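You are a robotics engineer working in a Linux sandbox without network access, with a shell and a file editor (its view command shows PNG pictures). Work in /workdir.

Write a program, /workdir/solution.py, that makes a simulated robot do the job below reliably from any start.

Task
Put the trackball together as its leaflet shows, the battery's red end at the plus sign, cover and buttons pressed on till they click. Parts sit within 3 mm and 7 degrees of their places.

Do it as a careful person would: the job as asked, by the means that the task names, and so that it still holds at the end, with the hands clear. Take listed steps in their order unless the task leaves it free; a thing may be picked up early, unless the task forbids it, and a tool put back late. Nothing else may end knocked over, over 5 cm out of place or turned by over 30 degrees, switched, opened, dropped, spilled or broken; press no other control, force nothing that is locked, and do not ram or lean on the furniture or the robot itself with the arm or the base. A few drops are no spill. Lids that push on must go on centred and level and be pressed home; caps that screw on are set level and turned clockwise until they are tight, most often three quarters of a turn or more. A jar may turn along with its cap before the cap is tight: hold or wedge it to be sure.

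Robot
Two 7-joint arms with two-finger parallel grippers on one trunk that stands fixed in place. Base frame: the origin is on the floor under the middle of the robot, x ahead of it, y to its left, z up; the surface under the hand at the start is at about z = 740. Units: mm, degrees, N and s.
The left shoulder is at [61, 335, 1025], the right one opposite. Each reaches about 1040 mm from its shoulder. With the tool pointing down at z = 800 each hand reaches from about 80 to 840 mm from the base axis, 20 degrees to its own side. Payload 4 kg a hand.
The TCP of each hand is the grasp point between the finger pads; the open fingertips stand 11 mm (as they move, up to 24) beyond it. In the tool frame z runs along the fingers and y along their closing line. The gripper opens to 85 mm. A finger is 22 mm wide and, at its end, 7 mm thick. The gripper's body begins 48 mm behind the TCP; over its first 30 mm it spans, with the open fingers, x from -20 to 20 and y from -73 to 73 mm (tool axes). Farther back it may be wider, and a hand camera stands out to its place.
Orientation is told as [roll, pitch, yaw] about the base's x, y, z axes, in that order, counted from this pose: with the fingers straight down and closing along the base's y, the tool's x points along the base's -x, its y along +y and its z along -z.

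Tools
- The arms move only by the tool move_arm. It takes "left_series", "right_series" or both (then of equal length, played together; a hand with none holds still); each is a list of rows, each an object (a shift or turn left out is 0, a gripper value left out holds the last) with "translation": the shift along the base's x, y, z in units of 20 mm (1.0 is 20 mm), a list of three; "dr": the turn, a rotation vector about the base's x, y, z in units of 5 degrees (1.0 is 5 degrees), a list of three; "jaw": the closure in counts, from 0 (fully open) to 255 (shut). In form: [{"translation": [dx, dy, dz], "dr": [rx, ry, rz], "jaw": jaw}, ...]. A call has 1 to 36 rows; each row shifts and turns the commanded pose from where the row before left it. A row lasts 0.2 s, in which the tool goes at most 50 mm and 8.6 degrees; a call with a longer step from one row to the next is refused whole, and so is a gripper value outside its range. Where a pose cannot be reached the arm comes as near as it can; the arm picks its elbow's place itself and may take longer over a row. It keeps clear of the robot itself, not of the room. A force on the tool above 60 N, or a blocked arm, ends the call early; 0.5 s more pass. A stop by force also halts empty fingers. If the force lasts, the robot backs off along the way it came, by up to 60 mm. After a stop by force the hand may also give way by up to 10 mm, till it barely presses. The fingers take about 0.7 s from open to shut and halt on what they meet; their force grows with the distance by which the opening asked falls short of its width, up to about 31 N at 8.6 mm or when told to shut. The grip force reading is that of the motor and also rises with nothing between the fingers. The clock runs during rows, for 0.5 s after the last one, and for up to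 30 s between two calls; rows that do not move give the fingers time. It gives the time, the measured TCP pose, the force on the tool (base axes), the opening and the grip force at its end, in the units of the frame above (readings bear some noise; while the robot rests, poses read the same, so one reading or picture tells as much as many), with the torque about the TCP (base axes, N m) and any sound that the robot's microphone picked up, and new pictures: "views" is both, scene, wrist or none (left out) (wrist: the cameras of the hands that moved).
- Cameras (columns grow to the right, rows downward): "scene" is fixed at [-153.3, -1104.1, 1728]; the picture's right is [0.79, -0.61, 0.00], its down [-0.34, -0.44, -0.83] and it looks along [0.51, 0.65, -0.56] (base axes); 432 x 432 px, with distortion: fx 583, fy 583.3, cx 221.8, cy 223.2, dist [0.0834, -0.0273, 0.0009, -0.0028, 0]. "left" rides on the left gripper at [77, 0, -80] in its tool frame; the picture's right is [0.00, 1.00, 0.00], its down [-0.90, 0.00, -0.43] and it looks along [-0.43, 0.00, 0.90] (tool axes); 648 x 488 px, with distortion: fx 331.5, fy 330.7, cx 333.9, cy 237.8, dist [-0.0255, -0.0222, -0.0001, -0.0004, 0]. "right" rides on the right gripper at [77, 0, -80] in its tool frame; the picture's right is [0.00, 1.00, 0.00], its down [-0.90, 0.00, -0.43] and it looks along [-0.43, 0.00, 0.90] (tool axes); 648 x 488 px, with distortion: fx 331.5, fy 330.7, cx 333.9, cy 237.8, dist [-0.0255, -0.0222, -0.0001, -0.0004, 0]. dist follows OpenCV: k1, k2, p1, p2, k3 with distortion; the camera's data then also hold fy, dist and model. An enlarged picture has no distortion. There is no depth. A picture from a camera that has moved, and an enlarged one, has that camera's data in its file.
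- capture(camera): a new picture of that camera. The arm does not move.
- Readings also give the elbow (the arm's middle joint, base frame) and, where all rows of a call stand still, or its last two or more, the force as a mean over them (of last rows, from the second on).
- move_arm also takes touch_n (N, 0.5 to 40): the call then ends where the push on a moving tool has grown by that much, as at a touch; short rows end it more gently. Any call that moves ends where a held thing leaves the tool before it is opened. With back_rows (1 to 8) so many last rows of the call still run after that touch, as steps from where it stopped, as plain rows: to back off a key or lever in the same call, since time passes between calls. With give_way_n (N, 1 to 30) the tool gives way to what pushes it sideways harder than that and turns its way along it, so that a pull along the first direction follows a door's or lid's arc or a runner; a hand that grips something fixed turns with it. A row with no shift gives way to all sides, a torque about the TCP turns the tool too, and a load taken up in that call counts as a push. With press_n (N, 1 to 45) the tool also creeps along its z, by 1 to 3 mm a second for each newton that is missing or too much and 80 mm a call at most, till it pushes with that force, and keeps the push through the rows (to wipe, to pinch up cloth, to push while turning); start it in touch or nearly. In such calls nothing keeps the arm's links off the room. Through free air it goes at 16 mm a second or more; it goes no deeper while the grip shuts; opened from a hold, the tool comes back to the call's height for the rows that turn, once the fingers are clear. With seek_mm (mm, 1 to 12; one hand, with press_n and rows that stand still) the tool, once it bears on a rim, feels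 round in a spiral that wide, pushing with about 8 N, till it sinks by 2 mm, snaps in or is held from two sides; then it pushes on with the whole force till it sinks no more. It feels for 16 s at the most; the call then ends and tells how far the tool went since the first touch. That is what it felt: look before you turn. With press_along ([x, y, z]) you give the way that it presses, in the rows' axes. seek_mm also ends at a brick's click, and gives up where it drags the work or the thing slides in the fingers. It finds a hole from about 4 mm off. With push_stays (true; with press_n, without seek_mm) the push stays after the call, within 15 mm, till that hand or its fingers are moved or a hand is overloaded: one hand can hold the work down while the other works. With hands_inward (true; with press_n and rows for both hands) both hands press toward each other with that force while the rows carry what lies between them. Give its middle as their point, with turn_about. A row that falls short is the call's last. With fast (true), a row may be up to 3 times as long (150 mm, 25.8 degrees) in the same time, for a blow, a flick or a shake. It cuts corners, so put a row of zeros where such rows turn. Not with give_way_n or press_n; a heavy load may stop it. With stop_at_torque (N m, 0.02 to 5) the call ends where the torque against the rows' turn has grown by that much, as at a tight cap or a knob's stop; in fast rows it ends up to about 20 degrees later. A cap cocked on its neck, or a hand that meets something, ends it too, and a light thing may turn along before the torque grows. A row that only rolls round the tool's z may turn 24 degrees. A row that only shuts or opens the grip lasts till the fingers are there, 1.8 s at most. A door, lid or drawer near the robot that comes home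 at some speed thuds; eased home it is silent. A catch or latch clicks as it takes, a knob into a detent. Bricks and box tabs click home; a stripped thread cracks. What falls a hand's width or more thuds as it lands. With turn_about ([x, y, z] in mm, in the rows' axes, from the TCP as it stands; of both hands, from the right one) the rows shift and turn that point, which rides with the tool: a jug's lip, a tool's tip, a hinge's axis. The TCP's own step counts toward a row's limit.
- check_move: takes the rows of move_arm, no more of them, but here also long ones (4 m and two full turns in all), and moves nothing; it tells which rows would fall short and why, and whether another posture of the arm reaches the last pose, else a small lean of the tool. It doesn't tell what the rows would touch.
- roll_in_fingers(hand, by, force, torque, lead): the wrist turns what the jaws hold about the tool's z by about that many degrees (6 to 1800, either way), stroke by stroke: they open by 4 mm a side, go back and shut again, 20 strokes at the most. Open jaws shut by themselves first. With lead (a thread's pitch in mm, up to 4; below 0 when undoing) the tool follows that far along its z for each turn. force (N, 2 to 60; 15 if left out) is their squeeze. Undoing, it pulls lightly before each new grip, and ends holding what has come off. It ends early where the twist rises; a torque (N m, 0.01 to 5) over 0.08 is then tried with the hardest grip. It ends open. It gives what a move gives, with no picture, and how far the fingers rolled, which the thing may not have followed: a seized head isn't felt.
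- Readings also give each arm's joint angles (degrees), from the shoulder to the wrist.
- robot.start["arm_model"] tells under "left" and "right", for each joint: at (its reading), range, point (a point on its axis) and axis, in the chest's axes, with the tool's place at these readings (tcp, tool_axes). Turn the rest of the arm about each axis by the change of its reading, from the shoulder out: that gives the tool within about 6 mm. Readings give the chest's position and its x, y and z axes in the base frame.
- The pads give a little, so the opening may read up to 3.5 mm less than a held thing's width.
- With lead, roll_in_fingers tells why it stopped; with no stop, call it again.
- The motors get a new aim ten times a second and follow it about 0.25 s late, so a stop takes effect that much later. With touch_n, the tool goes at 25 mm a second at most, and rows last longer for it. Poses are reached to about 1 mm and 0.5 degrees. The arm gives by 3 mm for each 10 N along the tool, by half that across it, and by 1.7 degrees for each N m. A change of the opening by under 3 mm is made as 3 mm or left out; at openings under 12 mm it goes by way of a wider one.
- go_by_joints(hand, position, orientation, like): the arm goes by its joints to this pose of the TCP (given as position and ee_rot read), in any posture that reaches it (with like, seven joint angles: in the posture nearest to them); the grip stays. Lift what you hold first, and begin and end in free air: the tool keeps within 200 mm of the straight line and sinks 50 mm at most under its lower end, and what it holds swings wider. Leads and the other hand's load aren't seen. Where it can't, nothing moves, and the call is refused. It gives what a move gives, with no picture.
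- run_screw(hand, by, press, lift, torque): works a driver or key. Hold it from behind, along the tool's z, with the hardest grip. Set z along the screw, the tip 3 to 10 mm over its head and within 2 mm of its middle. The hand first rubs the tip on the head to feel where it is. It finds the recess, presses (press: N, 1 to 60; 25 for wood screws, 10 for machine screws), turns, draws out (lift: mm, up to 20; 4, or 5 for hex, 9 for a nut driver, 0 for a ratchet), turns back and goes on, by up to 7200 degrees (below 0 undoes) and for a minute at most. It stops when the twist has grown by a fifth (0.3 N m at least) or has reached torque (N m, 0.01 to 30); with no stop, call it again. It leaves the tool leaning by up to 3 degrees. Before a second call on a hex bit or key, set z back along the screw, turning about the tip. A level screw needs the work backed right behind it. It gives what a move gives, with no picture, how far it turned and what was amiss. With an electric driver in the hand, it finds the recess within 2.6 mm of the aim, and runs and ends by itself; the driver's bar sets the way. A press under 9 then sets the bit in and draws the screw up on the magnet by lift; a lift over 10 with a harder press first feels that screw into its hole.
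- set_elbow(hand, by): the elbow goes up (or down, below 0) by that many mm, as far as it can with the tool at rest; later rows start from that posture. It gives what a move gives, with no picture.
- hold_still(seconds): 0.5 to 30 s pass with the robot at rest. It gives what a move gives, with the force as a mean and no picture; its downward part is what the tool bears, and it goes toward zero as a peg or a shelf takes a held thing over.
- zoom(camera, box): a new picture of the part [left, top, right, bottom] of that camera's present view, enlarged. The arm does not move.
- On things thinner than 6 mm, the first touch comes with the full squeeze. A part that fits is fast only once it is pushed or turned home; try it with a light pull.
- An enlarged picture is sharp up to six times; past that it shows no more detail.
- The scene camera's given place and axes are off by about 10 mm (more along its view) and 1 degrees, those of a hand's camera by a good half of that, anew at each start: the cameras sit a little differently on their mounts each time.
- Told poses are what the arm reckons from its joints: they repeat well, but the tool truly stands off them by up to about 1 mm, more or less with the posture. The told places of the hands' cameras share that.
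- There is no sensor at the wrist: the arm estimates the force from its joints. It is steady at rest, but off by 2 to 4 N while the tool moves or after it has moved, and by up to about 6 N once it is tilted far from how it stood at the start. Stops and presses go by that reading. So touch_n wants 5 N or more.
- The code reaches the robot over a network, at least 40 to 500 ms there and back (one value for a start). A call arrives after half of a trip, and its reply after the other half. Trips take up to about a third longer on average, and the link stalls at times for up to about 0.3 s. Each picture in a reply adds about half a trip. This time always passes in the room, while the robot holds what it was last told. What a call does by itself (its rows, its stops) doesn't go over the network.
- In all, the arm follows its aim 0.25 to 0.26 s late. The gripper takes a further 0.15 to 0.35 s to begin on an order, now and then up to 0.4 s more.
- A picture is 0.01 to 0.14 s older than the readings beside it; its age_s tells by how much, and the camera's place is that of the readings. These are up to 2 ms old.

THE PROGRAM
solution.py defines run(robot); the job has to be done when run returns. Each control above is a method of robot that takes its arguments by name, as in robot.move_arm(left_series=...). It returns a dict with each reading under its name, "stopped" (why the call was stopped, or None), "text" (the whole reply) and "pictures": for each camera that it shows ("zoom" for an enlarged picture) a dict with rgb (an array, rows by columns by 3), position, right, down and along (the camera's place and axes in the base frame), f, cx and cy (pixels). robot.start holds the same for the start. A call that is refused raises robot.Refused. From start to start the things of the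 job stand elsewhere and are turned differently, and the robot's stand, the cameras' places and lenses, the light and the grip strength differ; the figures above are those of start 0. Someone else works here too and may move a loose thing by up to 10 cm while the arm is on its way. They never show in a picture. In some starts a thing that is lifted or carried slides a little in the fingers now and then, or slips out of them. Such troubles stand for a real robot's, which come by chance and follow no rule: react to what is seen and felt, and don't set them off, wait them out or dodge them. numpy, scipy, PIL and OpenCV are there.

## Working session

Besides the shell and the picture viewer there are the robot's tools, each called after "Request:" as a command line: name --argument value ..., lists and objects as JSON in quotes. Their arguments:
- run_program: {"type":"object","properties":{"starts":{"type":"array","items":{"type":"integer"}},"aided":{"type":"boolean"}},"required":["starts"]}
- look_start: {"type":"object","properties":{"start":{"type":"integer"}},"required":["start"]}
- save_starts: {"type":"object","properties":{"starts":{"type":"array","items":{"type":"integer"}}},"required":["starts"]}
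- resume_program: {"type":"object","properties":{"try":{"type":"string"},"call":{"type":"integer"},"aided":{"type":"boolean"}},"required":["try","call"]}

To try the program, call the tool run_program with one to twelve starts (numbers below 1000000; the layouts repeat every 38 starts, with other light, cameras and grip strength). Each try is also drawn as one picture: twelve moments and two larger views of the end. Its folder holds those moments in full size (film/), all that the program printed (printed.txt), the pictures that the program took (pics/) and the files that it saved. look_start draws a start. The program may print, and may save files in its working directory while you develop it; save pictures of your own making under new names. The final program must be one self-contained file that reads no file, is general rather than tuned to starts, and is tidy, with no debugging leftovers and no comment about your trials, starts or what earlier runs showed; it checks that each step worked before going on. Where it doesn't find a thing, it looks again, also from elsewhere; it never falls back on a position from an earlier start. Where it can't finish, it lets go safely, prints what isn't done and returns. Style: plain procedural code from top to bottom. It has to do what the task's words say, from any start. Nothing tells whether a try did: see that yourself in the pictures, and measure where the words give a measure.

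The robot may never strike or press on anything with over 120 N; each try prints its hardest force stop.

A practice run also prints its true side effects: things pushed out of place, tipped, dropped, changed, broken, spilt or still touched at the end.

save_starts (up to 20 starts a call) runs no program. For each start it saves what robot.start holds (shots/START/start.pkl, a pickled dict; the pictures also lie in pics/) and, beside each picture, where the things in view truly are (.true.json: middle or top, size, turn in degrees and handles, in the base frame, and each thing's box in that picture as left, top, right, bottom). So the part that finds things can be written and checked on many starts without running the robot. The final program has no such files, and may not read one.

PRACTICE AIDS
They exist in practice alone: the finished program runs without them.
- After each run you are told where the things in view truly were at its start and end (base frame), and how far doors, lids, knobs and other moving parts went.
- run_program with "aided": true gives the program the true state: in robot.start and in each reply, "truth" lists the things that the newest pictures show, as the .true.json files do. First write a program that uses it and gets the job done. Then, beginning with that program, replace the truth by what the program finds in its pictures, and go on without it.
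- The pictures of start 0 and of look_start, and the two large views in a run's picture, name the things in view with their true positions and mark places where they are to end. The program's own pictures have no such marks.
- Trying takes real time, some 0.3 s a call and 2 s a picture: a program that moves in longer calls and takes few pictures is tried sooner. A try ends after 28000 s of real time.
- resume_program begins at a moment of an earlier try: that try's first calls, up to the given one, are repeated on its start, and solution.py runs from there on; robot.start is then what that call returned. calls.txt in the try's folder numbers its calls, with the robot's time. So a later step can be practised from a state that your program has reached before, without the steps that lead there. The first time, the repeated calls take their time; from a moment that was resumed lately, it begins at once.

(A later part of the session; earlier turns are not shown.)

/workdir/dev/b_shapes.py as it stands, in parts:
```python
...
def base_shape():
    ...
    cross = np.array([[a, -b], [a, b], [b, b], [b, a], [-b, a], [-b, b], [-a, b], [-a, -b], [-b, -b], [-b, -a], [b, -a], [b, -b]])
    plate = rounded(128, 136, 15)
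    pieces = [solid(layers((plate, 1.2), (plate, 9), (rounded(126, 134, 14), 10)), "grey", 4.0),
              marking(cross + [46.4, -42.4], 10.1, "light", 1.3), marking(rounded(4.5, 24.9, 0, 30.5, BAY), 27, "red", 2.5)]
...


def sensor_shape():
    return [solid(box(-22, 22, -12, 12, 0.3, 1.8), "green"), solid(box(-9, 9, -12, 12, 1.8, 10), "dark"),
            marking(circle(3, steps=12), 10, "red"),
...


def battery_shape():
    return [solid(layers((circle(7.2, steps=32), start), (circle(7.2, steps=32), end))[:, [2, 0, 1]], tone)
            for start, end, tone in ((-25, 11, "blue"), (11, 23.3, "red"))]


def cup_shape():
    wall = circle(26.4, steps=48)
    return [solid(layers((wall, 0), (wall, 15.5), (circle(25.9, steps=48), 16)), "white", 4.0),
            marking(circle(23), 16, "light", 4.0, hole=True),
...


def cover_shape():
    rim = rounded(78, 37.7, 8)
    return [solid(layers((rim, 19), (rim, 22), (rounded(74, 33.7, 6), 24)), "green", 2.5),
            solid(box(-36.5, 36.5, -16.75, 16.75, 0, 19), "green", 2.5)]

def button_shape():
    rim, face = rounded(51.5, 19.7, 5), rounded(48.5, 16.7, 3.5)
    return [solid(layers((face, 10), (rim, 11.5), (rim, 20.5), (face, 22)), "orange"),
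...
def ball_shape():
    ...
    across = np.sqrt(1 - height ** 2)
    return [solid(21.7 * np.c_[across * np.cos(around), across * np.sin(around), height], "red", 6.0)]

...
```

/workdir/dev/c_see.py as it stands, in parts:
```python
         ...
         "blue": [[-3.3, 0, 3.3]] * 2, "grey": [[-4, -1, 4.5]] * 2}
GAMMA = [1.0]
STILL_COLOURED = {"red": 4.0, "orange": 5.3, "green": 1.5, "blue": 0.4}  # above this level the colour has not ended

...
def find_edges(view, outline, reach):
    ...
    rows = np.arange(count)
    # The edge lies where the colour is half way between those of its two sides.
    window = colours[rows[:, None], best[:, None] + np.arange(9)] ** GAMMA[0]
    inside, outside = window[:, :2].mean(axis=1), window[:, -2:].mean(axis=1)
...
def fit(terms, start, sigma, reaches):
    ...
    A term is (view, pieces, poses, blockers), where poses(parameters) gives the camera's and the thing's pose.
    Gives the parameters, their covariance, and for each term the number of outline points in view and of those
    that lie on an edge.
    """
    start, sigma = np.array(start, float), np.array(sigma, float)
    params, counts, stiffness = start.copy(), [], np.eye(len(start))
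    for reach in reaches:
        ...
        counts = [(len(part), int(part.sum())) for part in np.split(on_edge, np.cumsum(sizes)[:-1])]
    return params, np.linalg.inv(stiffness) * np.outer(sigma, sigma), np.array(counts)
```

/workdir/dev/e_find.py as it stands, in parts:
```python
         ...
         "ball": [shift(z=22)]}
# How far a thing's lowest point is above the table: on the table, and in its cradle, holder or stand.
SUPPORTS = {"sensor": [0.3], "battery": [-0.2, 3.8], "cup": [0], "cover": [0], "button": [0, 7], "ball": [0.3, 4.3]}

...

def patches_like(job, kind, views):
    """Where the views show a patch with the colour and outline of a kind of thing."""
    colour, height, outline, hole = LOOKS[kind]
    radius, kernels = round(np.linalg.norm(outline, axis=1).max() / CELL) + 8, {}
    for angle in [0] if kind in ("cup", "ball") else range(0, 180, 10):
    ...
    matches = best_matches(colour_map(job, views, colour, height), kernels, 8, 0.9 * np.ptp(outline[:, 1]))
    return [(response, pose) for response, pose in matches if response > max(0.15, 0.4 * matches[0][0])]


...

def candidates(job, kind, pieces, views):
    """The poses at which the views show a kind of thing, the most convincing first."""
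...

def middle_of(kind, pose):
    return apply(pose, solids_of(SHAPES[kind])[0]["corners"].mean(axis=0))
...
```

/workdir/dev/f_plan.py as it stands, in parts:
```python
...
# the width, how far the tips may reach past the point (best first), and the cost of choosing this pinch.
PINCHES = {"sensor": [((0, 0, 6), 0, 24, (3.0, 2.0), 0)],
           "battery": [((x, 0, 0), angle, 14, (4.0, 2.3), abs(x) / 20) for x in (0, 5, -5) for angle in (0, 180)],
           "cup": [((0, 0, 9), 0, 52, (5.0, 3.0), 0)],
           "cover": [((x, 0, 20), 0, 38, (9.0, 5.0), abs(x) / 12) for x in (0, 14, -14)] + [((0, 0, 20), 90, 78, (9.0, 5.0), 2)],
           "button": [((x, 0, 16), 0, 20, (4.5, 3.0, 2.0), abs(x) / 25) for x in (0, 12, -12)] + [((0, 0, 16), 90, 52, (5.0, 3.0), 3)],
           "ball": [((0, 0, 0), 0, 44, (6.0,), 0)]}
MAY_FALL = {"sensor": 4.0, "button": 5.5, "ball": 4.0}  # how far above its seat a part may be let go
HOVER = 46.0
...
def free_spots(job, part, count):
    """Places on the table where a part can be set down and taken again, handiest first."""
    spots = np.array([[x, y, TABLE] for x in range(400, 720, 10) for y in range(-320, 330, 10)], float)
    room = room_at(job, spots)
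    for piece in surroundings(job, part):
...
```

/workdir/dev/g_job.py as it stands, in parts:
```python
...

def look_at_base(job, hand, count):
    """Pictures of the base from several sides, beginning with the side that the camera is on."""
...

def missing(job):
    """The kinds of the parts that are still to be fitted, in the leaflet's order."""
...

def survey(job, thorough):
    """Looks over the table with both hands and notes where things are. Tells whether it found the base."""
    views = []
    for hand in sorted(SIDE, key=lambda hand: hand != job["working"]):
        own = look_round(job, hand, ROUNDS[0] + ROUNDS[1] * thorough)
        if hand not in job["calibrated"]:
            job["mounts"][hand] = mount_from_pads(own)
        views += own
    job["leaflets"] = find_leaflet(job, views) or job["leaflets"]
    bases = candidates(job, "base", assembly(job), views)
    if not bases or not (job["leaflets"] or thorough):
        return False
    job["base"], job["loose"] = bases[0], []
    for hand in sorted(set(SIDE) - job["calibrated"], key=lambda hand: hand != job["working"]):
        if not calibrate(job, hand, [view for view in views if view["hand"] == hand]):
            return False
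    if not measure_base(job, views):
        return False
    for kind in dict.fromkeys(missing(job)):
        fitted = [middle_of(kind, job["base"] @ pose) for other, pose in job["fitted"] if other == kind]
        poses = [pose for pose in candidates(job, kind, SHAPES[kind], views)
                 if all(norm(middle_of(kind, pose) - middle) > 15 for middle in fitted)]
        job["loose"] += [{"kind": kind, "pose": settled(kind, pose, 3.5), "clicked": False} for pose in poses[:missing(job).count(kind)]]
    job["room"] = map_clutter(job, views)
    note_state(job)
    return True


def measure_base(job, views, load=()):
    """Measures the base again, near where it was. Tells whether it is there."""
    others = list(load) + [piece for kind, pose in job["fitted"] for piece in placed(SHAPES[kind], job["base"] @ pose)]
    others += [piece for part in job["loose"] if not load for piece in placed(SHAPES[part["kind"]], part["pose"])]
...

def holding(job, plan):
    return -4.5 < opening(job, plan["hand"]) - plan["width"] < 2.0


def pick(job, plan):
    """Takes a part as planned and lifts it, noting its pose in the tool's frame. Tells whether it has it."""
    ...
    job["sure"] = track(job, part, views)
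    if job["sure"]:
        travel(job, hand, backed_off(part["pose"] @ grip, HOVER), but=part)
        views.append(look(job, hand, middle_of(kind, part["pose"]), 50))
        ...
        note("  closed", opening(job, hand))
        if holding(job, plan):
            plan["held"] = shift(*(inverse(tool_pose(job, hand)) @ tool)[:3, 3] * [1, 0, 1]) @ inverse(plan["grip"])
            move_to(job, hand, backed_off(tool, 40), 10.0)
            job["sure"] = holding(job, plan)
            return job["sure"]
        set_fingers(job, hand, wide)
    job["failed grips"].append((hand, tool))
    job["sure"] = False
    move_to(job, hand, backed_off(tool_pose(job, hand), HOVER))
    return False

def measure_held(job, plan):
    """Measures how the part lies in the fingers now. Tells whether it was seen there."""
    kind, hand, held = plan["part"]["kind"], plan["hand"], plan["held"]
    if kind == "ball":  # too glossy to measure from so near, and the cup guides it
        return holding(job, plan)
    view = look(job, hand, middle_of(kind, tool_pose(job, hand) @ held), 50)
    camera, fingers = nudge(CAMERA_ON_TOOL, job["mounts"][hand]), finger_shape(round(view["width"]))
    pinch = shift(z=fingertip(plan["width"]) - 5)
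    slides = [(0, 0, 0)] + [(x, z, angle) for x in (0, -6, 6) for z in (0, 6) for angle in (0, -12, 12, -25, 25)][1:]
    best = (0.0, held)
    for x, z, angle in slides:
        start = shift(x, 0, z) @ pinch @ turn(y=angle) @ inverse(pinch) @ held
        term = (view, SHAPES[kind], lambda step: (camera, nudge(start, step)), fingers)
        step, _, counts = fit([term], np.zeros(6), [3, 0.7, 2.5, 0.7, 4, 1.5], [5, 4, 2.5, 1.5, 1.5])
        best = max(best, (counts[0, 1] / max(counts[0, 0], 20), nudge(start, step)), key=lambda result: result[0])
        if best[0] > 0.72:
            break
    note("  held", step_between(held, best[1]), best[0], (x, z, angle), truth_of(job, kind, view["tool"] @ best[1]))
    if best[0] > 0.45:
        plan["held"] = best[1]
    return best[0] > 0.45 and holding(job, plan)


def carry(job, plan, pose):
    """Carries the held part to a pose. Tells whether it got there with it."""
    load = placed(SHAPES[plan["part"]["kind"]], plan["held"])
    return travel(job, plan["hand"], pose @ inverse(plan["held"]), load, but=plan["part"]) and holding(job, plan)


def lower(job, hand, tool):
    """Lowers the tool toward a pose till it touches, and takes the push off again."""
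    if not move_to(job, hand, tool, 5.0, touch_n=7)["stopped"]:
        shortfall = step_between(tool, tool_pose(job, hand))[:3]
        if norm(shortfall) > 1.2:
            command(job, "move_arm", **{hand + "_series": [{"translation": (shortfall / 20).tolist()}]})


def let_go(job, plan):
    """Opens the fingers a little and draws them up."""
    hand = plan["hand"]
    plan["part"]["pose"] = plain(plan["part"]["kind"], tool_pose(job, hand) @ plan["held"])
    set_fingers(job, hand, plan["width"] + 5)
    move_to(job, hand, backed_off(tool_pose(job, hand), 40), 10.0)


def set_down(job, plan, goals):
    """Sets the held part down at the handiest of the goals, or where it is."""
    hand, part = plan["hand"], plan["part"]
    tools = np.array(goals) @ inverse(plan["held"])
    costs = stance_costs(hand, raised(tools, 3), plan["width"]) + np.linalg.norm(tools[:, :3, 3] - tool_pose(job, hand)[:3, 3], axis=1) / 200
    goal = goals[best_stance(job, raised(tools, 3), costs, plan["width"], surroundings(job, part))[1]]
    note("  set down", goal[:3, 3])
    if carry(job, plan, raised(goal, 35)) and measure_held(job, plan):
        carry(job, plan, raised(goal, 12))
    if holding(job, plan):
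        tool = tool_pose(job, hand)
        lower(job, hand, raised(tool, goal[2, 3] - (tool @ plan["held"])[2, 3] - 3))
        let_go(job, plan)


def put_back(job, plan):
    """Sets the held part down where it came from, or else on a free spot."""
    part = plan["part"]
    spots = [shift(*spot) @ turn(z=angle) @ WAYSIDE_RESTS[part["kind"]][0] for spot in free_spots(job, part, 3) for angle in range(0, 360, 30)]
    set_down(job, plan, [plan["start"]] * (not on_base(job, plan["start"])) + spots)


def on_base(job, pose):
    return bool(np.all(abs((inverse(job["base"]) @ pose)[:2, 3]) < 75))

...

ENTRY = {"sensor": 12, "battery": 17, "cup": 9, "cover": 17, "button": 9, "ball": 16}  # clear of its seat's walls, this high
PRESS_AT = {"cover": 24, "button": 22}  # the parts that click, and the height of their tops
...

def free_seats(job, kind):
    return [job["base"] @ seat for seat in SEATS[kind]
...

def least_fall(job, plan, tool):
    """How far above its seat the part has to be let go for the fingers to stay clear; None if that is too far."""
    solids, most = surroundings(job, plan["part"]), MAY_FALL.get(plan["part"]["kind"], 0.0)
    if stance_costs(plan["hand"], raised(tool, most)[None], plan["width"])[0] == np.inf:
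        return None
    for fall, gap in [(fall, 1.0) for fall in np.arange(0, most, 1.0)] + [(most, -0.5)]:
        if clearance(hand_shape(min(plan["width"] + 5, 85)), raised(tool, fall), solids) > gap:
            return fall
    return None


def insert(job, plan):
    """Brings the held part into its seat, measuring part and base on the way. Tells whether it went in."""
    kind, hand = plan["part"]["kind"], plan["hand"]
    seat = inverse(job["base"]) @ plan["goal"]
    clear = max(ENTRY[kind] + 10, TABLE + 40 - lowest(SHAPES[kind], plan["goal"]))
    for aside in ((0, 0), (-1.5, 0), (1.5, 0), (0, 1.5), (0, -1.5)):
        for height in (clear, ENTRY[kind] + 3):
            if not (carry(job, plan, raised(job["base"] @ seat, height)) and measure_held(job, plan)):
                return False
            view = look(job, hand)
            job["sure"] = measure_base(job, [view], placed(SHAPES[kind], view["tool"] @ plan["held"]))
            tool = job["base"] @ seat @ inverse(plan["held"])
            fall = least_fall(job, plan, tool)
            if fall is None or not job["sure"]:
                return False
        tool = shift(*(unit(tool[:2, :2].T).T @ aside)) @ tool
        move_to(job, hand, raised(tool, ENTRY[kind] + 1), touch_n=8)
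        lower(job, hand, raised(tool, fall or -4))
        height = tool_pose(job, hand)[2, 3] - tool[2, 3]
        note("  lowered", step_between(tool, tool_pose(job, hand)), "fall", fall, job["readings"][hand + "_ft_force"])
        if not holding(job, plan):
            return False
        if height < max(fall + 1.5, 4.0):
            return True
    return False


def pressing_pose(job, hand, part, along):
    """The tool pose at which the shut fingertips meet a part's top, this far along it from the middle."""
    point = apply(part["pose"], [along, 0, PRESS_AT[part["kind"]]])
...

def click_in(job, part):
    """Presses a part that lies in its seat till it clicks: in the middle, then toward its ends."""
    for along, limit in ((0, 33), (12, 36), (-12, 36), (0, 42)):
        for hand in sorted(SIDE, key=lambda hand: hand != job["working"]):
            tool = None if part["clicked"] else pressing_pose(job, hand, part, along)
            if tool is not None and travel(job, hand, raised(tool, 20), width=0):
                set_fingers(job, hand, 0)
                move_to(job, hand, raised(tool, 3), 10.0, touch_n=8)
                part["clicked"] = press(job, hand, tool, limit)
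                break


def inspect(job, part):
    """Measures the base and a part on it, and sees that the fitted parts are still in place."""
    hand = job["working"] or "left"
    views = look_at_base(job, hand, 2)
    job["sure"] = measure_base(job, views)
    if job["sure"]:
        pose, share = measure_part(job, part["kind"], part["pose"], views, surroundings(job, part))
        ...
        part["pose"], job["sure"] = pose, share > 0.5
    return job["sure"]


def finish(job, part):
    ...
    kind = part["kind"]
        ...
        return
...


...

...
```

View /tmp/a.png

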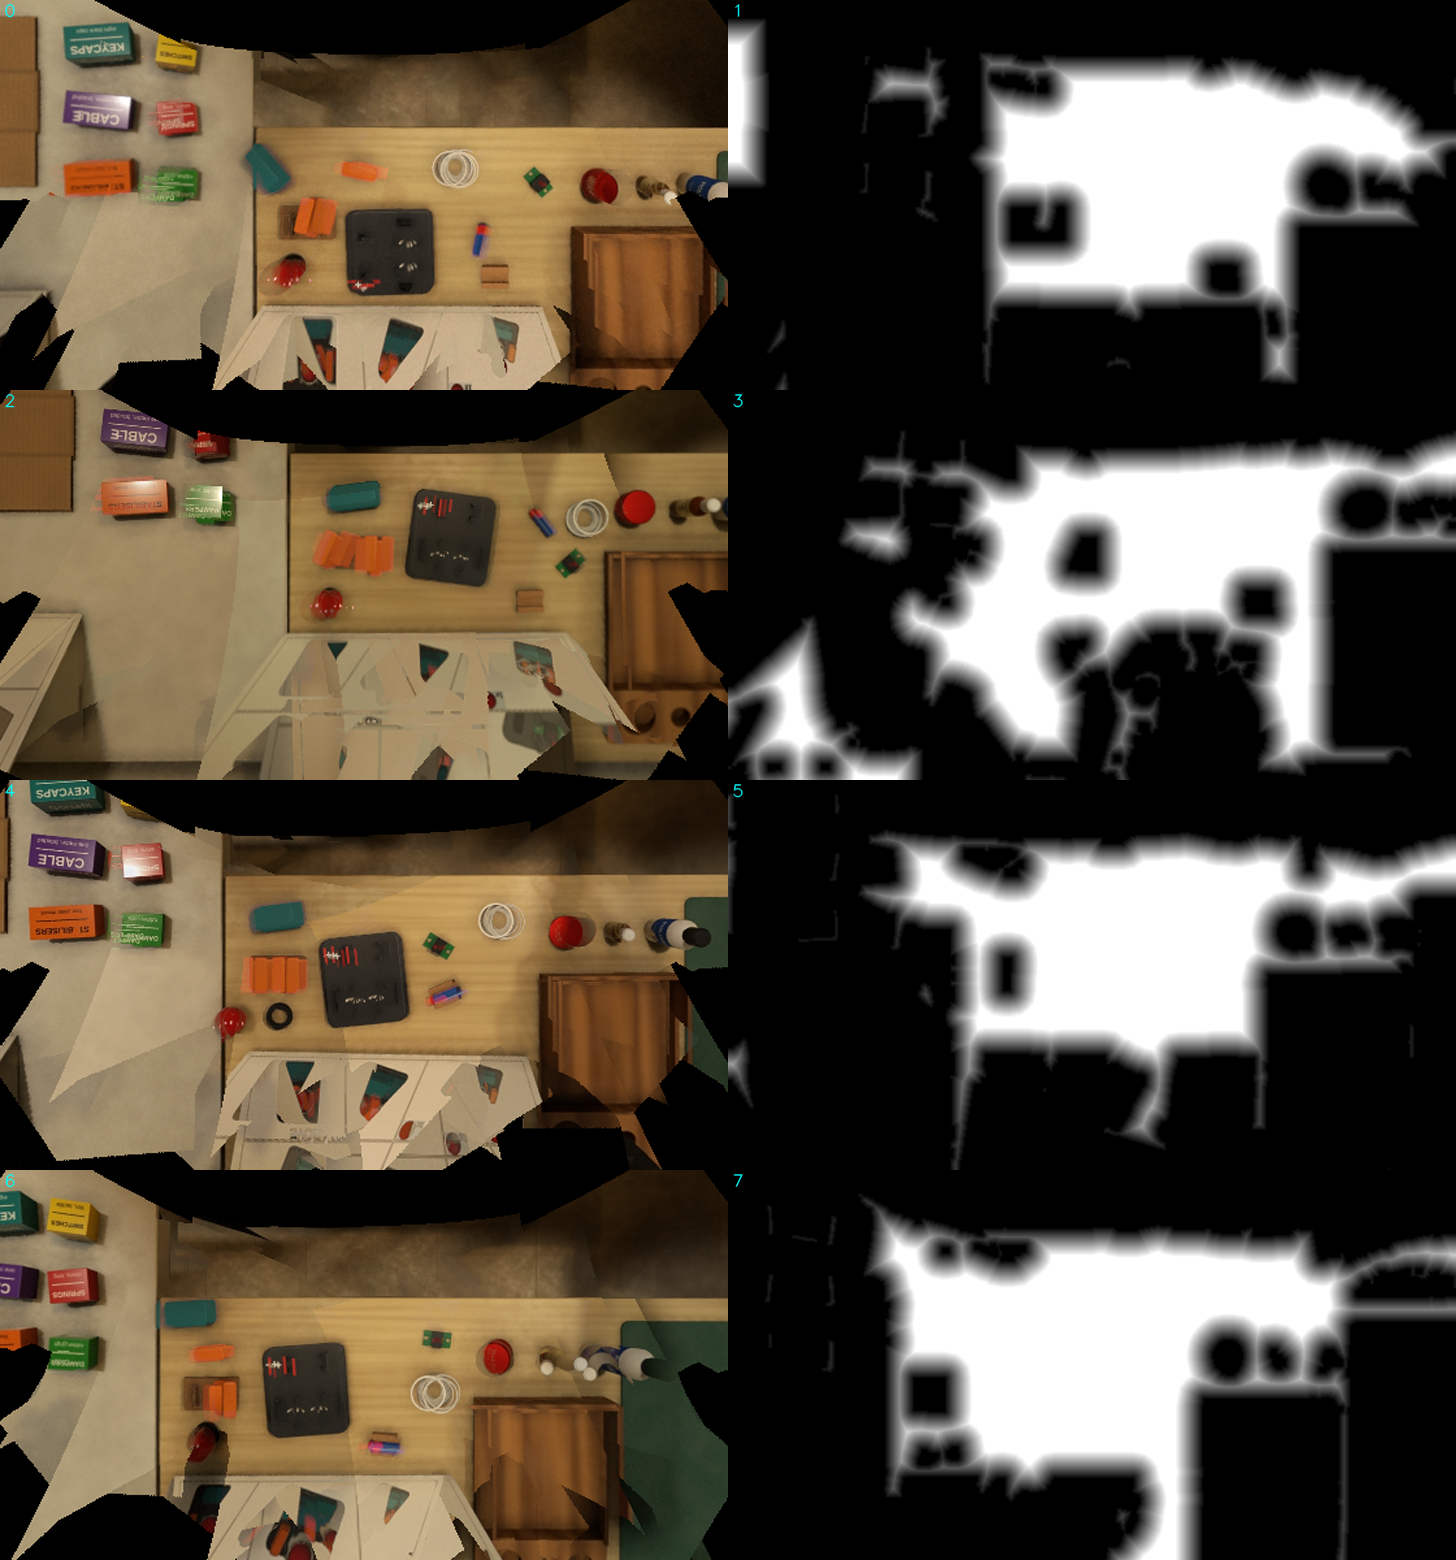

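```bash
cd /workdir/dev; cp -r /workdir/dev /tmp/dev_bak1; python3 - <<'E'
def sub(f,*pairs):
    s=open(f).read()
    for a,b in pairs:
        assert s.count(a)==1,(f,a,s.count(a))
        s=s.replace(a,b)
    open(f,'w').write(s)
sub('c_see.py',("GAMMA = [1.0]\n",""),("** GAMMA[0]","** 2.2"),("where the colour is half way","where the light is half way"))
sub('b_shapes.py',("rounded(128, 136, 15)","rounded(127, 135, 15)"),("rounded(126, 134, 14)","rounded(125, 133, 14)"),
 ("box(-22, 22, -12, 12, 0.3, 1.8)","box(-21.85, 21.85, -11.9, 11.9, 0.3, 1.8)"),("box(-9, 9, -12, 12, 1.8, 10)","box(-9, 9, -11.9, 11.9, 1.8, 10)"),
 ("circle(7.2, steps=32), start), (circle(7.2, steps=32), end)","circle(7.1, steps=32), start), (circle(7.1, steps=32), end)"),
 ("(-25, 11, \"blue\"), (11, 23.3, \"red\")","(-24.9, 11, \"blue\"), (11, 23.2, \"red\")"),
 ("circle(26.4,","circle(26.15,"),("circle(25.9,","circle(25.65,"),("rounded(78, 37.7, 8)","rounded(77.7, 37.5, 8)"),("rounded(74, 33.7, 6)","rounded(73.7, 33.5, 6)"),
 ("rounded(51.5, 19.7, 5), rounded(48.5, 16.7, 3.5)","rounded(51.3, 19.5, 5), rounded(48.3, 16.5, 3.5)"),("21.7 * np","21.6 * np"))
sub('f_plan.py',
 ('''PINCHES = {"sensor": [((0, 0, 6), 0, 24, (3.0, 2.0), 0)],
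           "battery": [((x, 0, 0), angle, 14, (4.0, 2.3), abs(x) / 20) for x in (0, 5, -5) for angle in (0, 180)],
''','''PINCHES = {"sensor": [((0, 0, 6), 0, 24, (3.0, 2.0), 0), ((0, 0, 7), 90, 18, (3.5,), 2)],
           "battery": [((x, 0, 0), angle, 14, (4.0, 2.3), abs(x) / 20) for x in (0, 5, -5) for angle in (0, 180)]
                      + [((0, 0, 0), angle, 50, (4.0,), 2) for angle in (90, 270)],
'''),("(4.5, 3.0, 2.0)","(4.5, 2.5, 1.0)"),('"button": 5.5','"button": 4.5'),
 ('''    spots = np.array([[x, y, TABLE] for x in range(400, 720, 10) for y in range(-320, 330, 10)], float)
''','''    spots = np.array([[x, y, TABLE] for x in range(360, 800, 8) for y in range(-400, 450, 8)
                      if cv2.pointPolygonTest(job["work area"], (x, y), False) > 0], float)
'''))
sub('e_find.py',('"battery": [-0.2, 3.8],','"battery": [0, 4],'),
('''def patches_like(job, kind, views):
    """Where the views show a patch with the colour and outline of a kind of thing."""
    colour, height, outline, hole = LOOKS[kind]
''','''def patches_like(job, kind, views, height):
    """Where the views show, at a height, a patch with the colour and outline of a kind of thing."""
    colour, _, outline, hole = LOOKS[kind]
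'''),
('''    return [(response, pose) for response, pose in matches if response > max(0.15, 0.4 * matches[0][0])]
''','''    return [(response, pose) for response, pose in matches if response > max(0.15, 0.3 * matches[0][0]) and in_reach(job, pose)]


def in_reach(job, pose):
    """Whether a part could be here: not on the leaflet, and not far from where the parts were at first."""
    if any(np.all(abs(apply(inverse(foot), pose[:3, 3])[:2] - [150, 0]) < [150, 210]) for foot in job["leaflets"]):
        return False
    return job["work area"] is None or cv2.pointPolygonTest(job["work area"], pose[:2, 3], True) > -160
'''))
s=open('e_find.py').read()
a=s.index('def candidates(');b=s.index('def middle_of(')
s=s[:a]+'''def resting_guesses(job, kind, views):
    """For each patch that looks like a kind of thing: its response, and the poses in which the thing may rest there."""
    return [(response, [patch @ rest for rest in RESTS[kind]]) for response, patch in patches_like(job, kind, views, LOOKS[kind][1])]


def tumbled_guesses(job, kind, views):
    """The same for a part that has fallen, and may lie askew on other things."""
    patches = [(response, raised(patch, height)) for height in (5, 14, 23, 32, 41) for response, patch in patches_like(job, kind, views, height)]
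    turns = [turn(z=yaw) @ turn(y=pitch) @ turn(x=roll) @ shift(*-middle_of(kind, shift())) for yaw, pitch, roll in TUMBLES[kind]]
    return [(response, [patch @ tumble for tumble in turns]) for response, patch in patches
            if not any(other > response and norm(near[:2, 3] - patch[:2, 3]) < 20 for other, near in patches)]


def candidates(job, pieces, guesses, views, loose, others=()):
    """The best fit for each patch as (merit, share, pose). Loose tells how far height and tilt may be off."""
    found = []
    for response, starts in guesses:
        fits = []
        for start in starts:
            pose = refine(job, pieces, start, views, [6, 6, loose, 2 * loose, 2 * loose, 8], [8, 5], others)[0]
            fits.append(refine(job, pieces, pose, views, [3, 3, 3 * loose, 6 * loose, 6 * loose, 5], [3, 2, 1.5, 1.5], others))
        pose, share, count = max(fits, key=lambda result: result[1] * min(result[2], 40))
        note("  candidate", pose[:3, 3], pose[2, :3], share, count, response) if share > 0.4 else None
        if count >= 20:
            found.append((share * math.sqrt(response), share, pose))
    return sorted(found, key=lambda candidate: -candidate[0])


def find_base(job, views):
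    """The base's pose, or None."""
    found = candidates(job, assembly(job), resting_guesses(job, "base", views), views, 0.01)
    return next((pose for _, share, pose in found if share > 0.35), None)


def find_parts(job, kind, count, views):
    """The poses of up to so many loose parts of a kind."""
    taken = [middle_of(kind, job["base"] @ pose) for other, pose in job["fitted"] if other == kind]
    others, found, poses = placed(assembly(job), job["base"]), [], []
    for guesses, loose, least in ((resting_guesses, 1.0, 0.68), (tumbled_guesses, 5.0, 0.55)):
        if len(poses) < count:
            found += candidates(job, SHAPES[kind], guesses(job, kind, views), views, loose, others)
        for _, share, pose in sorted(found, key=lambda candidate: -candidate[0]):
            if share > least and all(norm(middle_of(kind, pose) - middle) > 17 for middle in taken):
                poses.append(pose)
                taken.append(middle_of(kind, pose))
    return [settled(kind, pose, 3.5) for pose in poses[:count]]


'''+s[b:]
s=s.replace('''# How far a thing's lowest point''','''# Turns (yaw, pitch, roll) from which to look for a part that has fallen.
ASKEW = [(0, pitch, roll) for pitch in (0, 25, -25) for roll in range(0, 360, 45)]
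TUMBLES = {"sensor": ASKEW, "cover": ASKEW, "button": ASKEW, "ball": [(0, 0, 0)],
           "battery": [(yaw, pitch, 0) for yaw in (0, 180) for pitch in (0, 20, -20, 45, -45)],
           "cup": [(yaw, 0, roll) for yaw in range(0, 360, 60) for roll in (15, 50, 90, 160)]}
# How far a thing's lowest point''')
open('e_find.py','w').write(s)

s=open('g_job.py').read()
def swap(start,end,text):
    global s
    a=s.index(start);b=s.index(end,a)
    s=s[:a]+text+s[b:]
swap('def look_at_base(','def missing(','''def look_from_sides(job, hand, point, count):
    """Pictures of a point from several sides, beginning with the side that the camera is on."""
    side = SIDE[hand]
    azimuth = math.degrees(math.atan2(point[1] - 330 * side, point[0] - 60))
    stations = []
    for yaw in (30, 90, 150, 210):
        tools = [aimed_at(point, 215, azimuth + side * yaw, pitch) for pitch in (0, -10, 10, -20, 20, -30)]
        stations += [tool for tool in tools if strain(hand, [tool])[0] < 0.9
                     and clearance(hand_shape(85), tool, surroundings(job), 20) > 15][:1]
    views = []
    while stations and len(views) < count:
        rolls = postures(hand, np.array(stations))[0][:, 6]
        if travel(job, hand, stations.pop(abs(rolls - job["readings"][hand + "_joint angles"][6]).argmin()), width=85):
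            views.append(look(job, hand))
    return views


def look_at_base(job, hand, count):
    return look_from_sides(job, hand, raised(job["base"], 16)[:3, 3], count)


def pad_terms(views):
    """The terms by which the finger pads in pictures tell how their camera sits, given by the first six parameters."""
    return [(view, pads, lambda params: (nudge(CAMERA_ON_TOOL, params[:6]), shift()), links)
            for view in views for pads, links in [visible_pads(round(view["width"], 1))]]


def calibrate(job, hand, views):
    """Finds how a camera sits on its hand, from the pads and several looks at the base. Tells whether they agree."""
    views, fits = views + look_at_base(job, hand, 4), []
    for rest in RESTS["base"]:
        def base_at(params, base=job["base"] @ rest):
            return nudge(base, np.r_[params[6:8], 0, 0, 0, params[8]])

        terms = [(view, SHAPES["base"], lambda params, tool=view["tool"]: (tool @ nudge(CAMERA_ON_TOOL, params[:6]), base_at(params)),
                  placed(finger_shape(85), view["tool"])) for view in views]
        params, counts = fit(terms + pad_terms(views), np.r_[job["mounts"][hand], 0, 0, 0], [5, 5, 5, 1, 1, 1, 5, 5, 3],
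                             [8, 6, 4, 4, 2, 2, 1, 1, 1])
        fits.append((params[:6], base_at(params), counts[:len(views)]))
    mount, base, counts = max(fits, key=lambda result: result[2][:, 1].sum())
    shares = [on_edge / points for points, on_edge in counts if points > 80]
    note("calibrate", hand, mount, shares, [result[2][:, 1].sum() for result in fits])
    agreed = len(shares) >= 2 and np.median(shares) > 0.65
    if agreed:
        job["mounts"][hand], job["base"] = mount, base
        job["calibrated"].add(hand)
    return agreed


''')
swap('def survey(','def measure_base(','''def survey(job, thorough):
    """Looks over the table with both hands and notes where things are. Tells whether it found the base."""
    views = look_from_sides(job, job["working"], job["lost at"], 3) if job["lost at"] is not None else []
    for hand in sorted(SIDE, key=lambda hand: hand != job["working"]):
        own = look_round(job, hand, ROUNDS[0] + ROUNDS[1] * thorough)
        if hand not in job["calibrated"]:
            job["mounts"][hand] = fit(pad_terms(own), np.zeros(6), [5, 5, 8, 0.3, 0.3, 0.3], [14, 12, 8, 5, 5])[0]
        views += own
    job["leaflets"] = find_leaflet(job, views) or job["leaflets"]
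    base = find_base(job, views)
    if base is None or not (job["leaflets"] or thorough):
        return False
    job["base"], job["loose"], job["lost at"] = base, [], None
    for hand in sorted(set(SIDE) - job["calibrated"], key=lambda hand: hand != job["working"]):
        if not calibrate(job, hand, [view for view in views if view["hand"] == hand]):
            return False
    if thorough:
        views += look_at_base(job, job["working"], 3)
    if not measure_base(job, views):
        return False
    for kind in dict.fromkeys(missing(job)):
        job["loose"] += [{"kind": kind, "pose": pose} for pose in find_parts(job, kind, missing(job).count(kind), views)]
    if job["work area"] is None:
        borne = [*apply(job["base"], layers((rounded(110, 118), 0))), *(part["pose"][:3, 3] for part in job["loose"])]
        job["work area"] = cv2.convexHull(np.float32(borne)[:, :2].copy())
    job["room"] = map_clutter(job, views)
    note_state(job)
    return True


''')
swap('def holding(','def pick(','''def holding(job, plan):
    return opening(job, plan["hand"]) > 4.0


''')
s=s.replace('''        if holding(job, plan):
            plan["held"] = shift(*(inverse(tool_pose(job, hand)) @ tool)[:3, 3] * [1, 0, 1]) @ inverse(plan["grip"])
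            move_to(job, hand, backed_off(tool, 40), 10.0)
            job["sure"] = holding(job, plan)
            return job["sure"]
        set_fingers(job, hand, wide)
    job["failed grips"].append((hand, tool))
    job["sure"] = False
''','''        if -4.5 < opening(job, hand) - width < 2.0:
            plan["held"] = shift(*(inverse(tool_pose(job, hand)) @ tool)[:3, 3] * [1, 0, 1]) @ inverse(plan["grip"])
            move_to(job, hand, backed_off(tool, 40), 10.0)
            if holding(job, plan):
                return True
        else:
            set_fingers(job, hand, wide)
    job["failed grips"].append((hand, tool))
    job["sure"], job["lost at"] = False, middle_of(kind, part["pose"])
''')
swap('def measure_held(','def carry(','''def measure_held(job, plan):
    """Measures how the part lies in the fingers: as it was, or else as it has slid. Tells whether it was seen there."""
    kind, hand, held = plan["part"]["kind"], plan["hand"], plan["held"]
    if kind == "ball":  # too glossy to measure from so near, and the cup guides it
        return True
    view = look(job, hand, middle_of(kind, tool_pose(job, hand) @ held), 50)
    camera, fingers = nudge(CAMERA_ON_TOOL, job["mounts"][hand]), finger_shape(round(view["width"]))
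    pinch = shift(z=fingertip(plan["width"]) - 5)
    guesses = [(held, [1.5, 0.7, 0.25, 0.3, 0.4, 0.7], [2.5, 1.5, 1.5], 0.0)]
    guesses += [(shift(x, 0, z) @ pinch @ turn(y=angle) @ inverse(pinch) @ held, [3, 0.7, 2.5, 0.7, 4, 1.5], [5, 4, 2.5, 1.5, 1.5], 0.08)
                for x in (0, -6, 6) for z in (0, 6) for angle in (0, -12, 12, -25, 25)]
    best, pose = 0.0, held
    for start, sigma, reaches, doubt in guesses:
        step, counts = fit([(view, SHAPES[kind], lambda step: (camera, nudge(start, step)), fingers)], np.zeros(6), sigma, reaches)
        share = counts[0, 1] / max(counts[0, 0], 20) - (doubt or 0.1 * max(abs(step[0]) - 1.5, 0))
        note("    held try", step_between(held, nudge(start, step)), share) if start is held or start is guesses[1][0] else None
        if share > best:
            best, pose = share, nudge(start, step)
        if best > 0.75:
            break
    note("  held", step_between(held, pose), best, truth_of(job, kind, view["tool"] @ pose))
    if best > 0.45:
        plan["held"] = pose
    return best > 0.45


''')
swap('def lower(','def on_base(','''def lower(job, hand, tool):
    """Lowers the tool toward a pose till it touches, and takes the push off again. Tells whether it met anything."""
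    if move_to(job, hand, tool, 5.0, touch_n=7)["stopped"]:
        return True
    shortfall = step_between(tool, tool_pose(job, hand))[2]
    if shortfall > 1.5:
        command(job, "move_arm", **{hand + "_series": [{"translation": [0, 0, shortfall / 20]}]})
    return shortfall > 1.5


def let_go(job, plan):
    """Opens the fingers a little and draws them up."""
    hand = plan["hand"]
    plan["part"]["pose"] = plain(plan["part"]["kind"], tool_pose(job, hand) @ plan["held"])
    set_fingers(job, hand, opening(job, hand) + 5)
    move_to(job, hand, backed_off(tool_pose(job, hand), 40), 10.0)


def set_down(job, plan, goals):
    """Sets the held part down at the handiest of the goals. Tells whether it still had it to set down."""
    hand, part = plan["hand"], plan["part"]
    tools = np.array(goals) @ inverse(plan["held"])
    costs = stance_costs(hand, raised(tools, 3), plan["width"]) + np.linalg.norm(tools[:, :3, 3] - tool_pose(job, hand)[:3, 3], axis=1) / 200
    goal = goals[best_stance(job, raised(tools, 3), costs, plan["width"], surroundings(job, part))[1]]
    note("  set down", goal[:3, 3])
    if carry(job, plan, raised(goal, 35)) and measure_held(job, plan):
        carry(job, plan, raised(goal, 12))
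    if holding(job, plan):
        tool = tool_pose(job, hand)
        lower(job, hand, raised(tool, goal[2, 3] - (tool @ plan["held"])[2, 3] - 10))
    if not holding(job, plan):
        return False
    let_go(job, plan)
    return True


def put_back(job, plan):
    """Sets the held part down where it came from, or else on a free spot."""
    part = plan["part"]
    spots = [shift(*spot) @ turn(z=angle) @ WAYSIDE_RESTS[part["kind"]][0] for spot in free_spots(job, part, 3) for angle in range(0, 360, 30)]
    return set_down(job, plan, [plan["start"]] * (not (spots and on_base(job, plan["start"]))) + spots)


''')
swap('ENTRY = {','def free_seats(','''ENTRY = {"sensor": 12, "battery": 17, "cup": 9, "cover": 17, "button": 9, "ball": 16}  # this high, a part is clear of its seat
ENTERED = {"sensor": 5.5, "battery": 5, "cup": 5, "cover": 8, "button": 6.8, "ball": 16}  # lower than this, it is on its way in
PRESS_AT = {"cover": 24, "button": 22}  # the parts that click, and the height of their tops
HIDDEN_BY = {"sensor": "cup", "battery": "cover", "cup": "ball"}
# Where to feel for the seat, along and across the part.
FEELERS = [(0, 0), (0, 0.9), (0, -0.9), (-1.6, 0), (1.6, 0), (0, -1.8), (0, 1.8), (1.6, 1.2), (-1.6, 1.2), (-1.6, -1.2), (1.6, -1.2),
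           (3.2, 0), (-3.2, 0), (0, 2.8), (0, -2.8)]


''')
swap('def least_fall(','def pressing_pose(','''def least_fall(job, plan, tool):
    """How far above its seat the part has to be let go for the fingers to stay clear; None if that is too far."""
    solids, most = surroundings(job, plan["part"]), MAY_FALL.get(plan["part"]["kind"], 0.0)
    if stance_costs(plan["hand"], raised(tool, most + 1.5)[None], plan["width"])[0] == np.inf:
        return None
    for fall, gap in [(fall, 1.0) for fall in np.arange(0, most + 0.6, 0.5 if most else 1.0)] + [(most + 1.0 if most else 0.0, -1.5)]:
        if clearance(hand_shape(min(plan["width"] + 5, 85)), raised(tool, fall), solids) > gap:
            return fall
    return None


def line_up(job, plan, seat):
    """Brings the held part to just above its seat, measuring part and base on the way. Tells whether all is well."""
    kind, hand = plan["part"]["kind"], plan["hand"]
    for height in (max(ENTRY[kind] + 10, TABLE + 40 - lowest(SHAPES[kind], plan["goal"])), ENTRY[kind] + 3):
        if not (carry(job, plan, raised(job["base"] @ seat, height)) and measure_held(job, plan)):
            return False
        view = look(job, hand)
        job["sure"] = measure_base(job, [view], placed(SHAPES[kind], view["tool"] @ plan["held"]))
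        if not job["sure"] or least_fall(job, plan, job["base"] @ seat @ inverse(plan["held"])) is None:
            return False
    return True


def insert(job, plan):
    """Lowers the held part into its seat, feeling around where it lands on a rim. Tells whether it went in."""
    kind, hand, clicks = plan["part"]["kind"], plan["hand"], job["clicks"]
    seat = inverse(job["base"]) @ plan["goal"]
    for feelers in (FEELERS[:3], FEELERS):
        if not line_up(job, plan, seat):
            return False
        fall, height = least_fall(job, plan, job["base"] @ seat @ inverse(plan["held"])), ENTRY[kind] - 1
        for aside in feelers:
            tool = job["base"] @ seat @ shift(*aside) @ inverse(plan["held"])
            for _ in range(3):
                move_to(job, hand, raised(tool, height + 2.5))
                note("    above", step_between(tool, tool_pose(job, hand)))
                if norm(step_between(tool, tool_pose(job, hand))[:2]) < 0.45:
                    break
            lower(job, hand, raised(tool, fall or -4))
            height = tool_pose(job, hand)[2, 3] - tool[2, 3]
            note("  lowered", aside, step_between(tool, tool_pose(job, hand)), "fall", fall, job["readings"][hand + "_ft_force"])
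            if not holding(job, plan):
                return False
            if height < ENTERED[kind] or job["clicks"] > clicks:
                return True
    return False


''')
swap('def click_in(','def plan_for(','''def click_in(job, part):
    """Presses a part that lies in its seat till it clicks: in the middle, then toward its ends. Gives the number of presses."""
    presses = 0
    for along, limit in ((0, 33), (12, 36), (-12, 36), (0, 42)):
        for hand in sorted(SIDE, key=lambda hand: hand != job["working"]):
            tool = None if part.get("clicked") else pressing_pose(job, hand, part, along)
            if tool is not None and travel(job, hand, raised(tool, 20), width=0):
                set_fingers(job, hand, 0)
                move_to(job, hand, raised(tool, 3), 10.0, touch_n=8)
                part["clicked"], presses = press(job, hand, tool, limit), presses + 1
                break
    return presses


def check_fitted(job, views):
    """Strikes from the list those fitted parts that lie open and are no longer in their seats. Tells whether all are."""
    kinds = [kind for kind, _ in job["fitted"] if kind in HIDDEN_BY]
    covered = [kind for kind, _ in job["fitted"]] + [part["kind"] for part in job["loose"] if on_base(job, part["pose"])]
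    for kind in kinds:
        if HIDDEN_BY[kind] not in covered:
            seat, rest = job["base"] @ SEATS[kind][0], [entry for entry in job["fitted"] if entry[0] != kind]
            pose, share = measure_part(job, kind, seat, views, surroundings(dict(job, fitted=rest)))
            note("  still", kind, share, misfit(kind, pose, seat))
            if share > 0.6 and np.any(np.array(misfit(kind, pose, seat)) > [3.5, 8.0]) or 0 < share < 0.3:
                job["fitted"] = rest
                return False
    return True


def inspect(job, part):
    """Measures the base and a part on it, and sees that the fitted parts are still in place. Tells whether all is as thought."""
    views = look_at_base(job, job["working"] or "left", 2)
    job["sure"] = measure_base(job, views)
    if job["sure"]:
        pose, share = measure_part(job, part["kind"], part["pose"], views, surroundings(job, part))
        note("  inspect", part["kind"], share, [misfit(part["kind"], pose, job["base"] @ seat) for seat in SEATS[part["kind"]]], truth_of(job, part["kind"], pose))
        part["pose"], job["sure"] = pose, share > 0.5 and check_fitted(job, views)
    if not job["sure"]:
        job["lost at"] = middle_of(part["kind"], part["pose"])
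    return job["sure"]


def finish(job, part):
    """Checks a part that has been let go in its seat, presses it home if it clicks, and notes it as fitted."""
    kind, part["checked"] = part["kind"], True
    if not inspect(job, part):
        return
    if kind in PRESS_AT and not part.get("clicked"):
        if seat_under(job, part, 6.0, 14.0) is None:
            return
        presses = click_in(job, part)
        if not inspect(job, part) or not (part.get("clicked") or presses == 4):
            return
    seat = seat_under(job, part, *((6.0, 14.0) if part.get("clicked") or kind == "ball" else (2.6, 7.0)))
    if seat is not None:
        job["loose"] = [other for other in job["loose"] if other is not part]
        job["fitted"].append((kind, inverse(job["base"]) @ seat))


''')
s=s.replace('''            part["checked"] = True
            return finish(job, part)''','''            return finish(job, part)''')
swap('''    if plan.get("detour"):
        set_down''','def run(','''    if not plan.get("detour") and insert(job, plan):
        let_go(job, plan)
        part["clicked"] = job["clicks"] > clicks
        finish(job, part)
    elif not (holding(job, plan) and (set_down(job, plan, [plan["goal"]]) if plan.get("detour") else put_back(job, plan))):
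        job["sure"], job["lost at"] = False, np.r_[(tool_pose(job, plan["hand"]) @ plan["held"])[:2, 3], TABLE + 12]


''')
s=s.replace('''"fitted": [], "failed grips": []}''','''"fitted": [], "failed grips": [], "work area": None, "lost at": None}''')
s=s.replace('''    setbacks, fruitless = 0, 0
    while missing(job) and setbacks < 12 and fruitless < 3:
''','''    fruitless = 0
    for _ in range(40):
        if not missing(job) or fruitless == 3:
            break
''').replace('''        setbacks = setbacks + 1 if len(job["fitted"]) <= fitted else 0
        note("SETBACK", kind) if setbacks else None
''','''        note("SETBACK", kind) if len(job["fitted"]) <= fitted else None
''').replace('''        if job["sure"]:
            advance(job, kind)''','''        if job["sure"]:
            advance(job, kind)''').replace('''            job["sure"] = survey(job, fruitless > 0) and any(part["kind"] == kind for part in job["loose"])
''','''            job["sure"] = survey(job, fruitless > 0) and plan_possible(job, kind)
''')
s=s.replace("plan_possible(job, kind)",'(any(part["kind"] == kind and seat_under(job, part, 5.0, 12.0) is not None for part in job["loose"])\n                                                          or plan_for(job, kind) is not None)')
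open('g_job.py','w').write(s)
sub('c_see.py',("    return params, np.linalg.inv(stiffness) * np.outer(sigma, sigma), np.array(counts)","    return params, np.array(counts)"),
 ("Gives the parameters, their covariance, and for each term the number of outline points in view and of those\n    that lie on an edge.","Gives the parameters, and for each term the number of outline points in view and of those that lie on an edge."),
 ("params, counts, stiffness = start.copy(), [], np.eye(len(start))","params, counts = start.copy(), []"))
sub('e_find.py',("step, _, counts = fit(","step, counts = fit("))
E
grep -n "fit(" *_*.py | grep -v refit | cut -c1-150; sed -n '/^def advance/,$p' g_job.py
```

```text
c_see.py:117:def fit(terms, start, sigma, reaches):
e_find.py:137:    step, counts = fit(terms, np.zeros(6), sigma, reaches)
g_job.py:113:        params, counts = fit(terms + pad_terms(views), np.r_[job["mounts"][hand], 0, 0, 0], [5, 5, 5, 1, 1, 1, 5, 5, 3],
g_job.py:140:            job["mounts"][hand] = fit(pad_terms(own), np.zeros(6), [5, 5, 8, 0.3, 0.3, 0.3], [14, 12, 8, 5, 5])[0]
g_job.py:279:        step, counts = fit([(view, SHAPES[kind], lambda step: (camera, nudge(start, step)), fingers)], np.zeros(6), sigma, reaches)
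g_job.py:363:def misfit(kind, pose, seat):
g_job.py:372:        if np.all(np.array(misfit(part["kind"], part["pose"], seat)) < [distance, angle]):
g_job.py:473:            note("  still", kind, share, misfit(kind, pose, seat))
g_job.py:474:            if share > 0.6 and np.any(np.array(misfit(kind, pose, seat)) > [3.5, 8.0]) or 0 < share < 0.3:
g_job.py:486:        note("  inspect", part["kind"], share, [misfit(part["kind"], pose, job["base"] @ seat) for seat in SEATS[part["kind"]]], truth_of
def advance(job, kind):
    """One attempt at fitting a part of a kind."""
    for part in job["loose"]:
        if part["kind"] == kind and not part.get("checked") and seat_under(job, part, 5.0, 12.0) is not None:
            return finish(job, part)
    plan = plan_for(job, kind)
    job["sure"] = plan is not None
    note("PLAN", kind, *([plan["hand"], plan["width"], angles_of(plan["start"] @ plan["grip"]), angles_of(plan["goal"] @ plan["grip"]), inverse(plan["grip"])[:3, 3], plan["cost"], plan.get("detour")] if plan else []))
    if plan is None or not pick(job, plan):
        return
    clicks, part = job["clicks"], plan["part"]
    if not plan.get("detour") and insert(job, plan):
        let_go(job, plan)
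        part["clicked"] = job["clicks"] > clicks
        finish(job, part)
    elif not (holding(job, plan) and (set_down(job, plan, [plan["goal"]]) if plan.get("detour") else put_back(job, plan))):
        job["sure"], job["lost at"] = False, np.r_[(tool_pose(job, plan["hand"]) @ plan["held"])[:2, 3], TABLE + 12]


def run(robot):
    job = {"robot": robot, "readings": dict(robot.start), "working": None, "calibrated": set(), "sure": False, "clicks": 0,
           "mounts": {hand: np.zeros(6) for hand in SIDE}, "offsets": {hand: np.zeros(6) for hand in SIDE},
           "base": None, "leaflets": [], "loose": [], "fitted": [], "failed grips": [], "work area": None, "lost at": None}
    job["biases"] = {hand: make_view(robot.start["pictures"][hand], hand, 0)["tool"][:3, 3] - read_tool(job, hand)[:3, 3] for hand in SIDE}
    for hand in SIDE:
        swing_to_parking(job, hand)
    fruitless = 0
    for _ in range(40):
        if not missing(job) or fruitless == 3:
            break
        kind, fitted = missing(job)[0], len(job["fitted"])
        if not job["sure"]:
            job["sure"] = survey(job, fruitless > 0) and (any(part["kind"] == kind and seat_under(job, part, 5.0, 12.0) is not None for part in job["loose"])
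                                                          or plan_for(job, kind) is not None)
            fruitless = 0 if job["sure"] else fruitless + 1
        if job["sure"]:
            advance(job, kind)
        note("SETBACK", kind) if len(job["fitted"]) <= fitted else None
    if job["working"]:
        park(job, job["working"])
    print("Not fitted: " + ", ".join(missing(job)) if missing(job) else "The trackball is assembled.")
```

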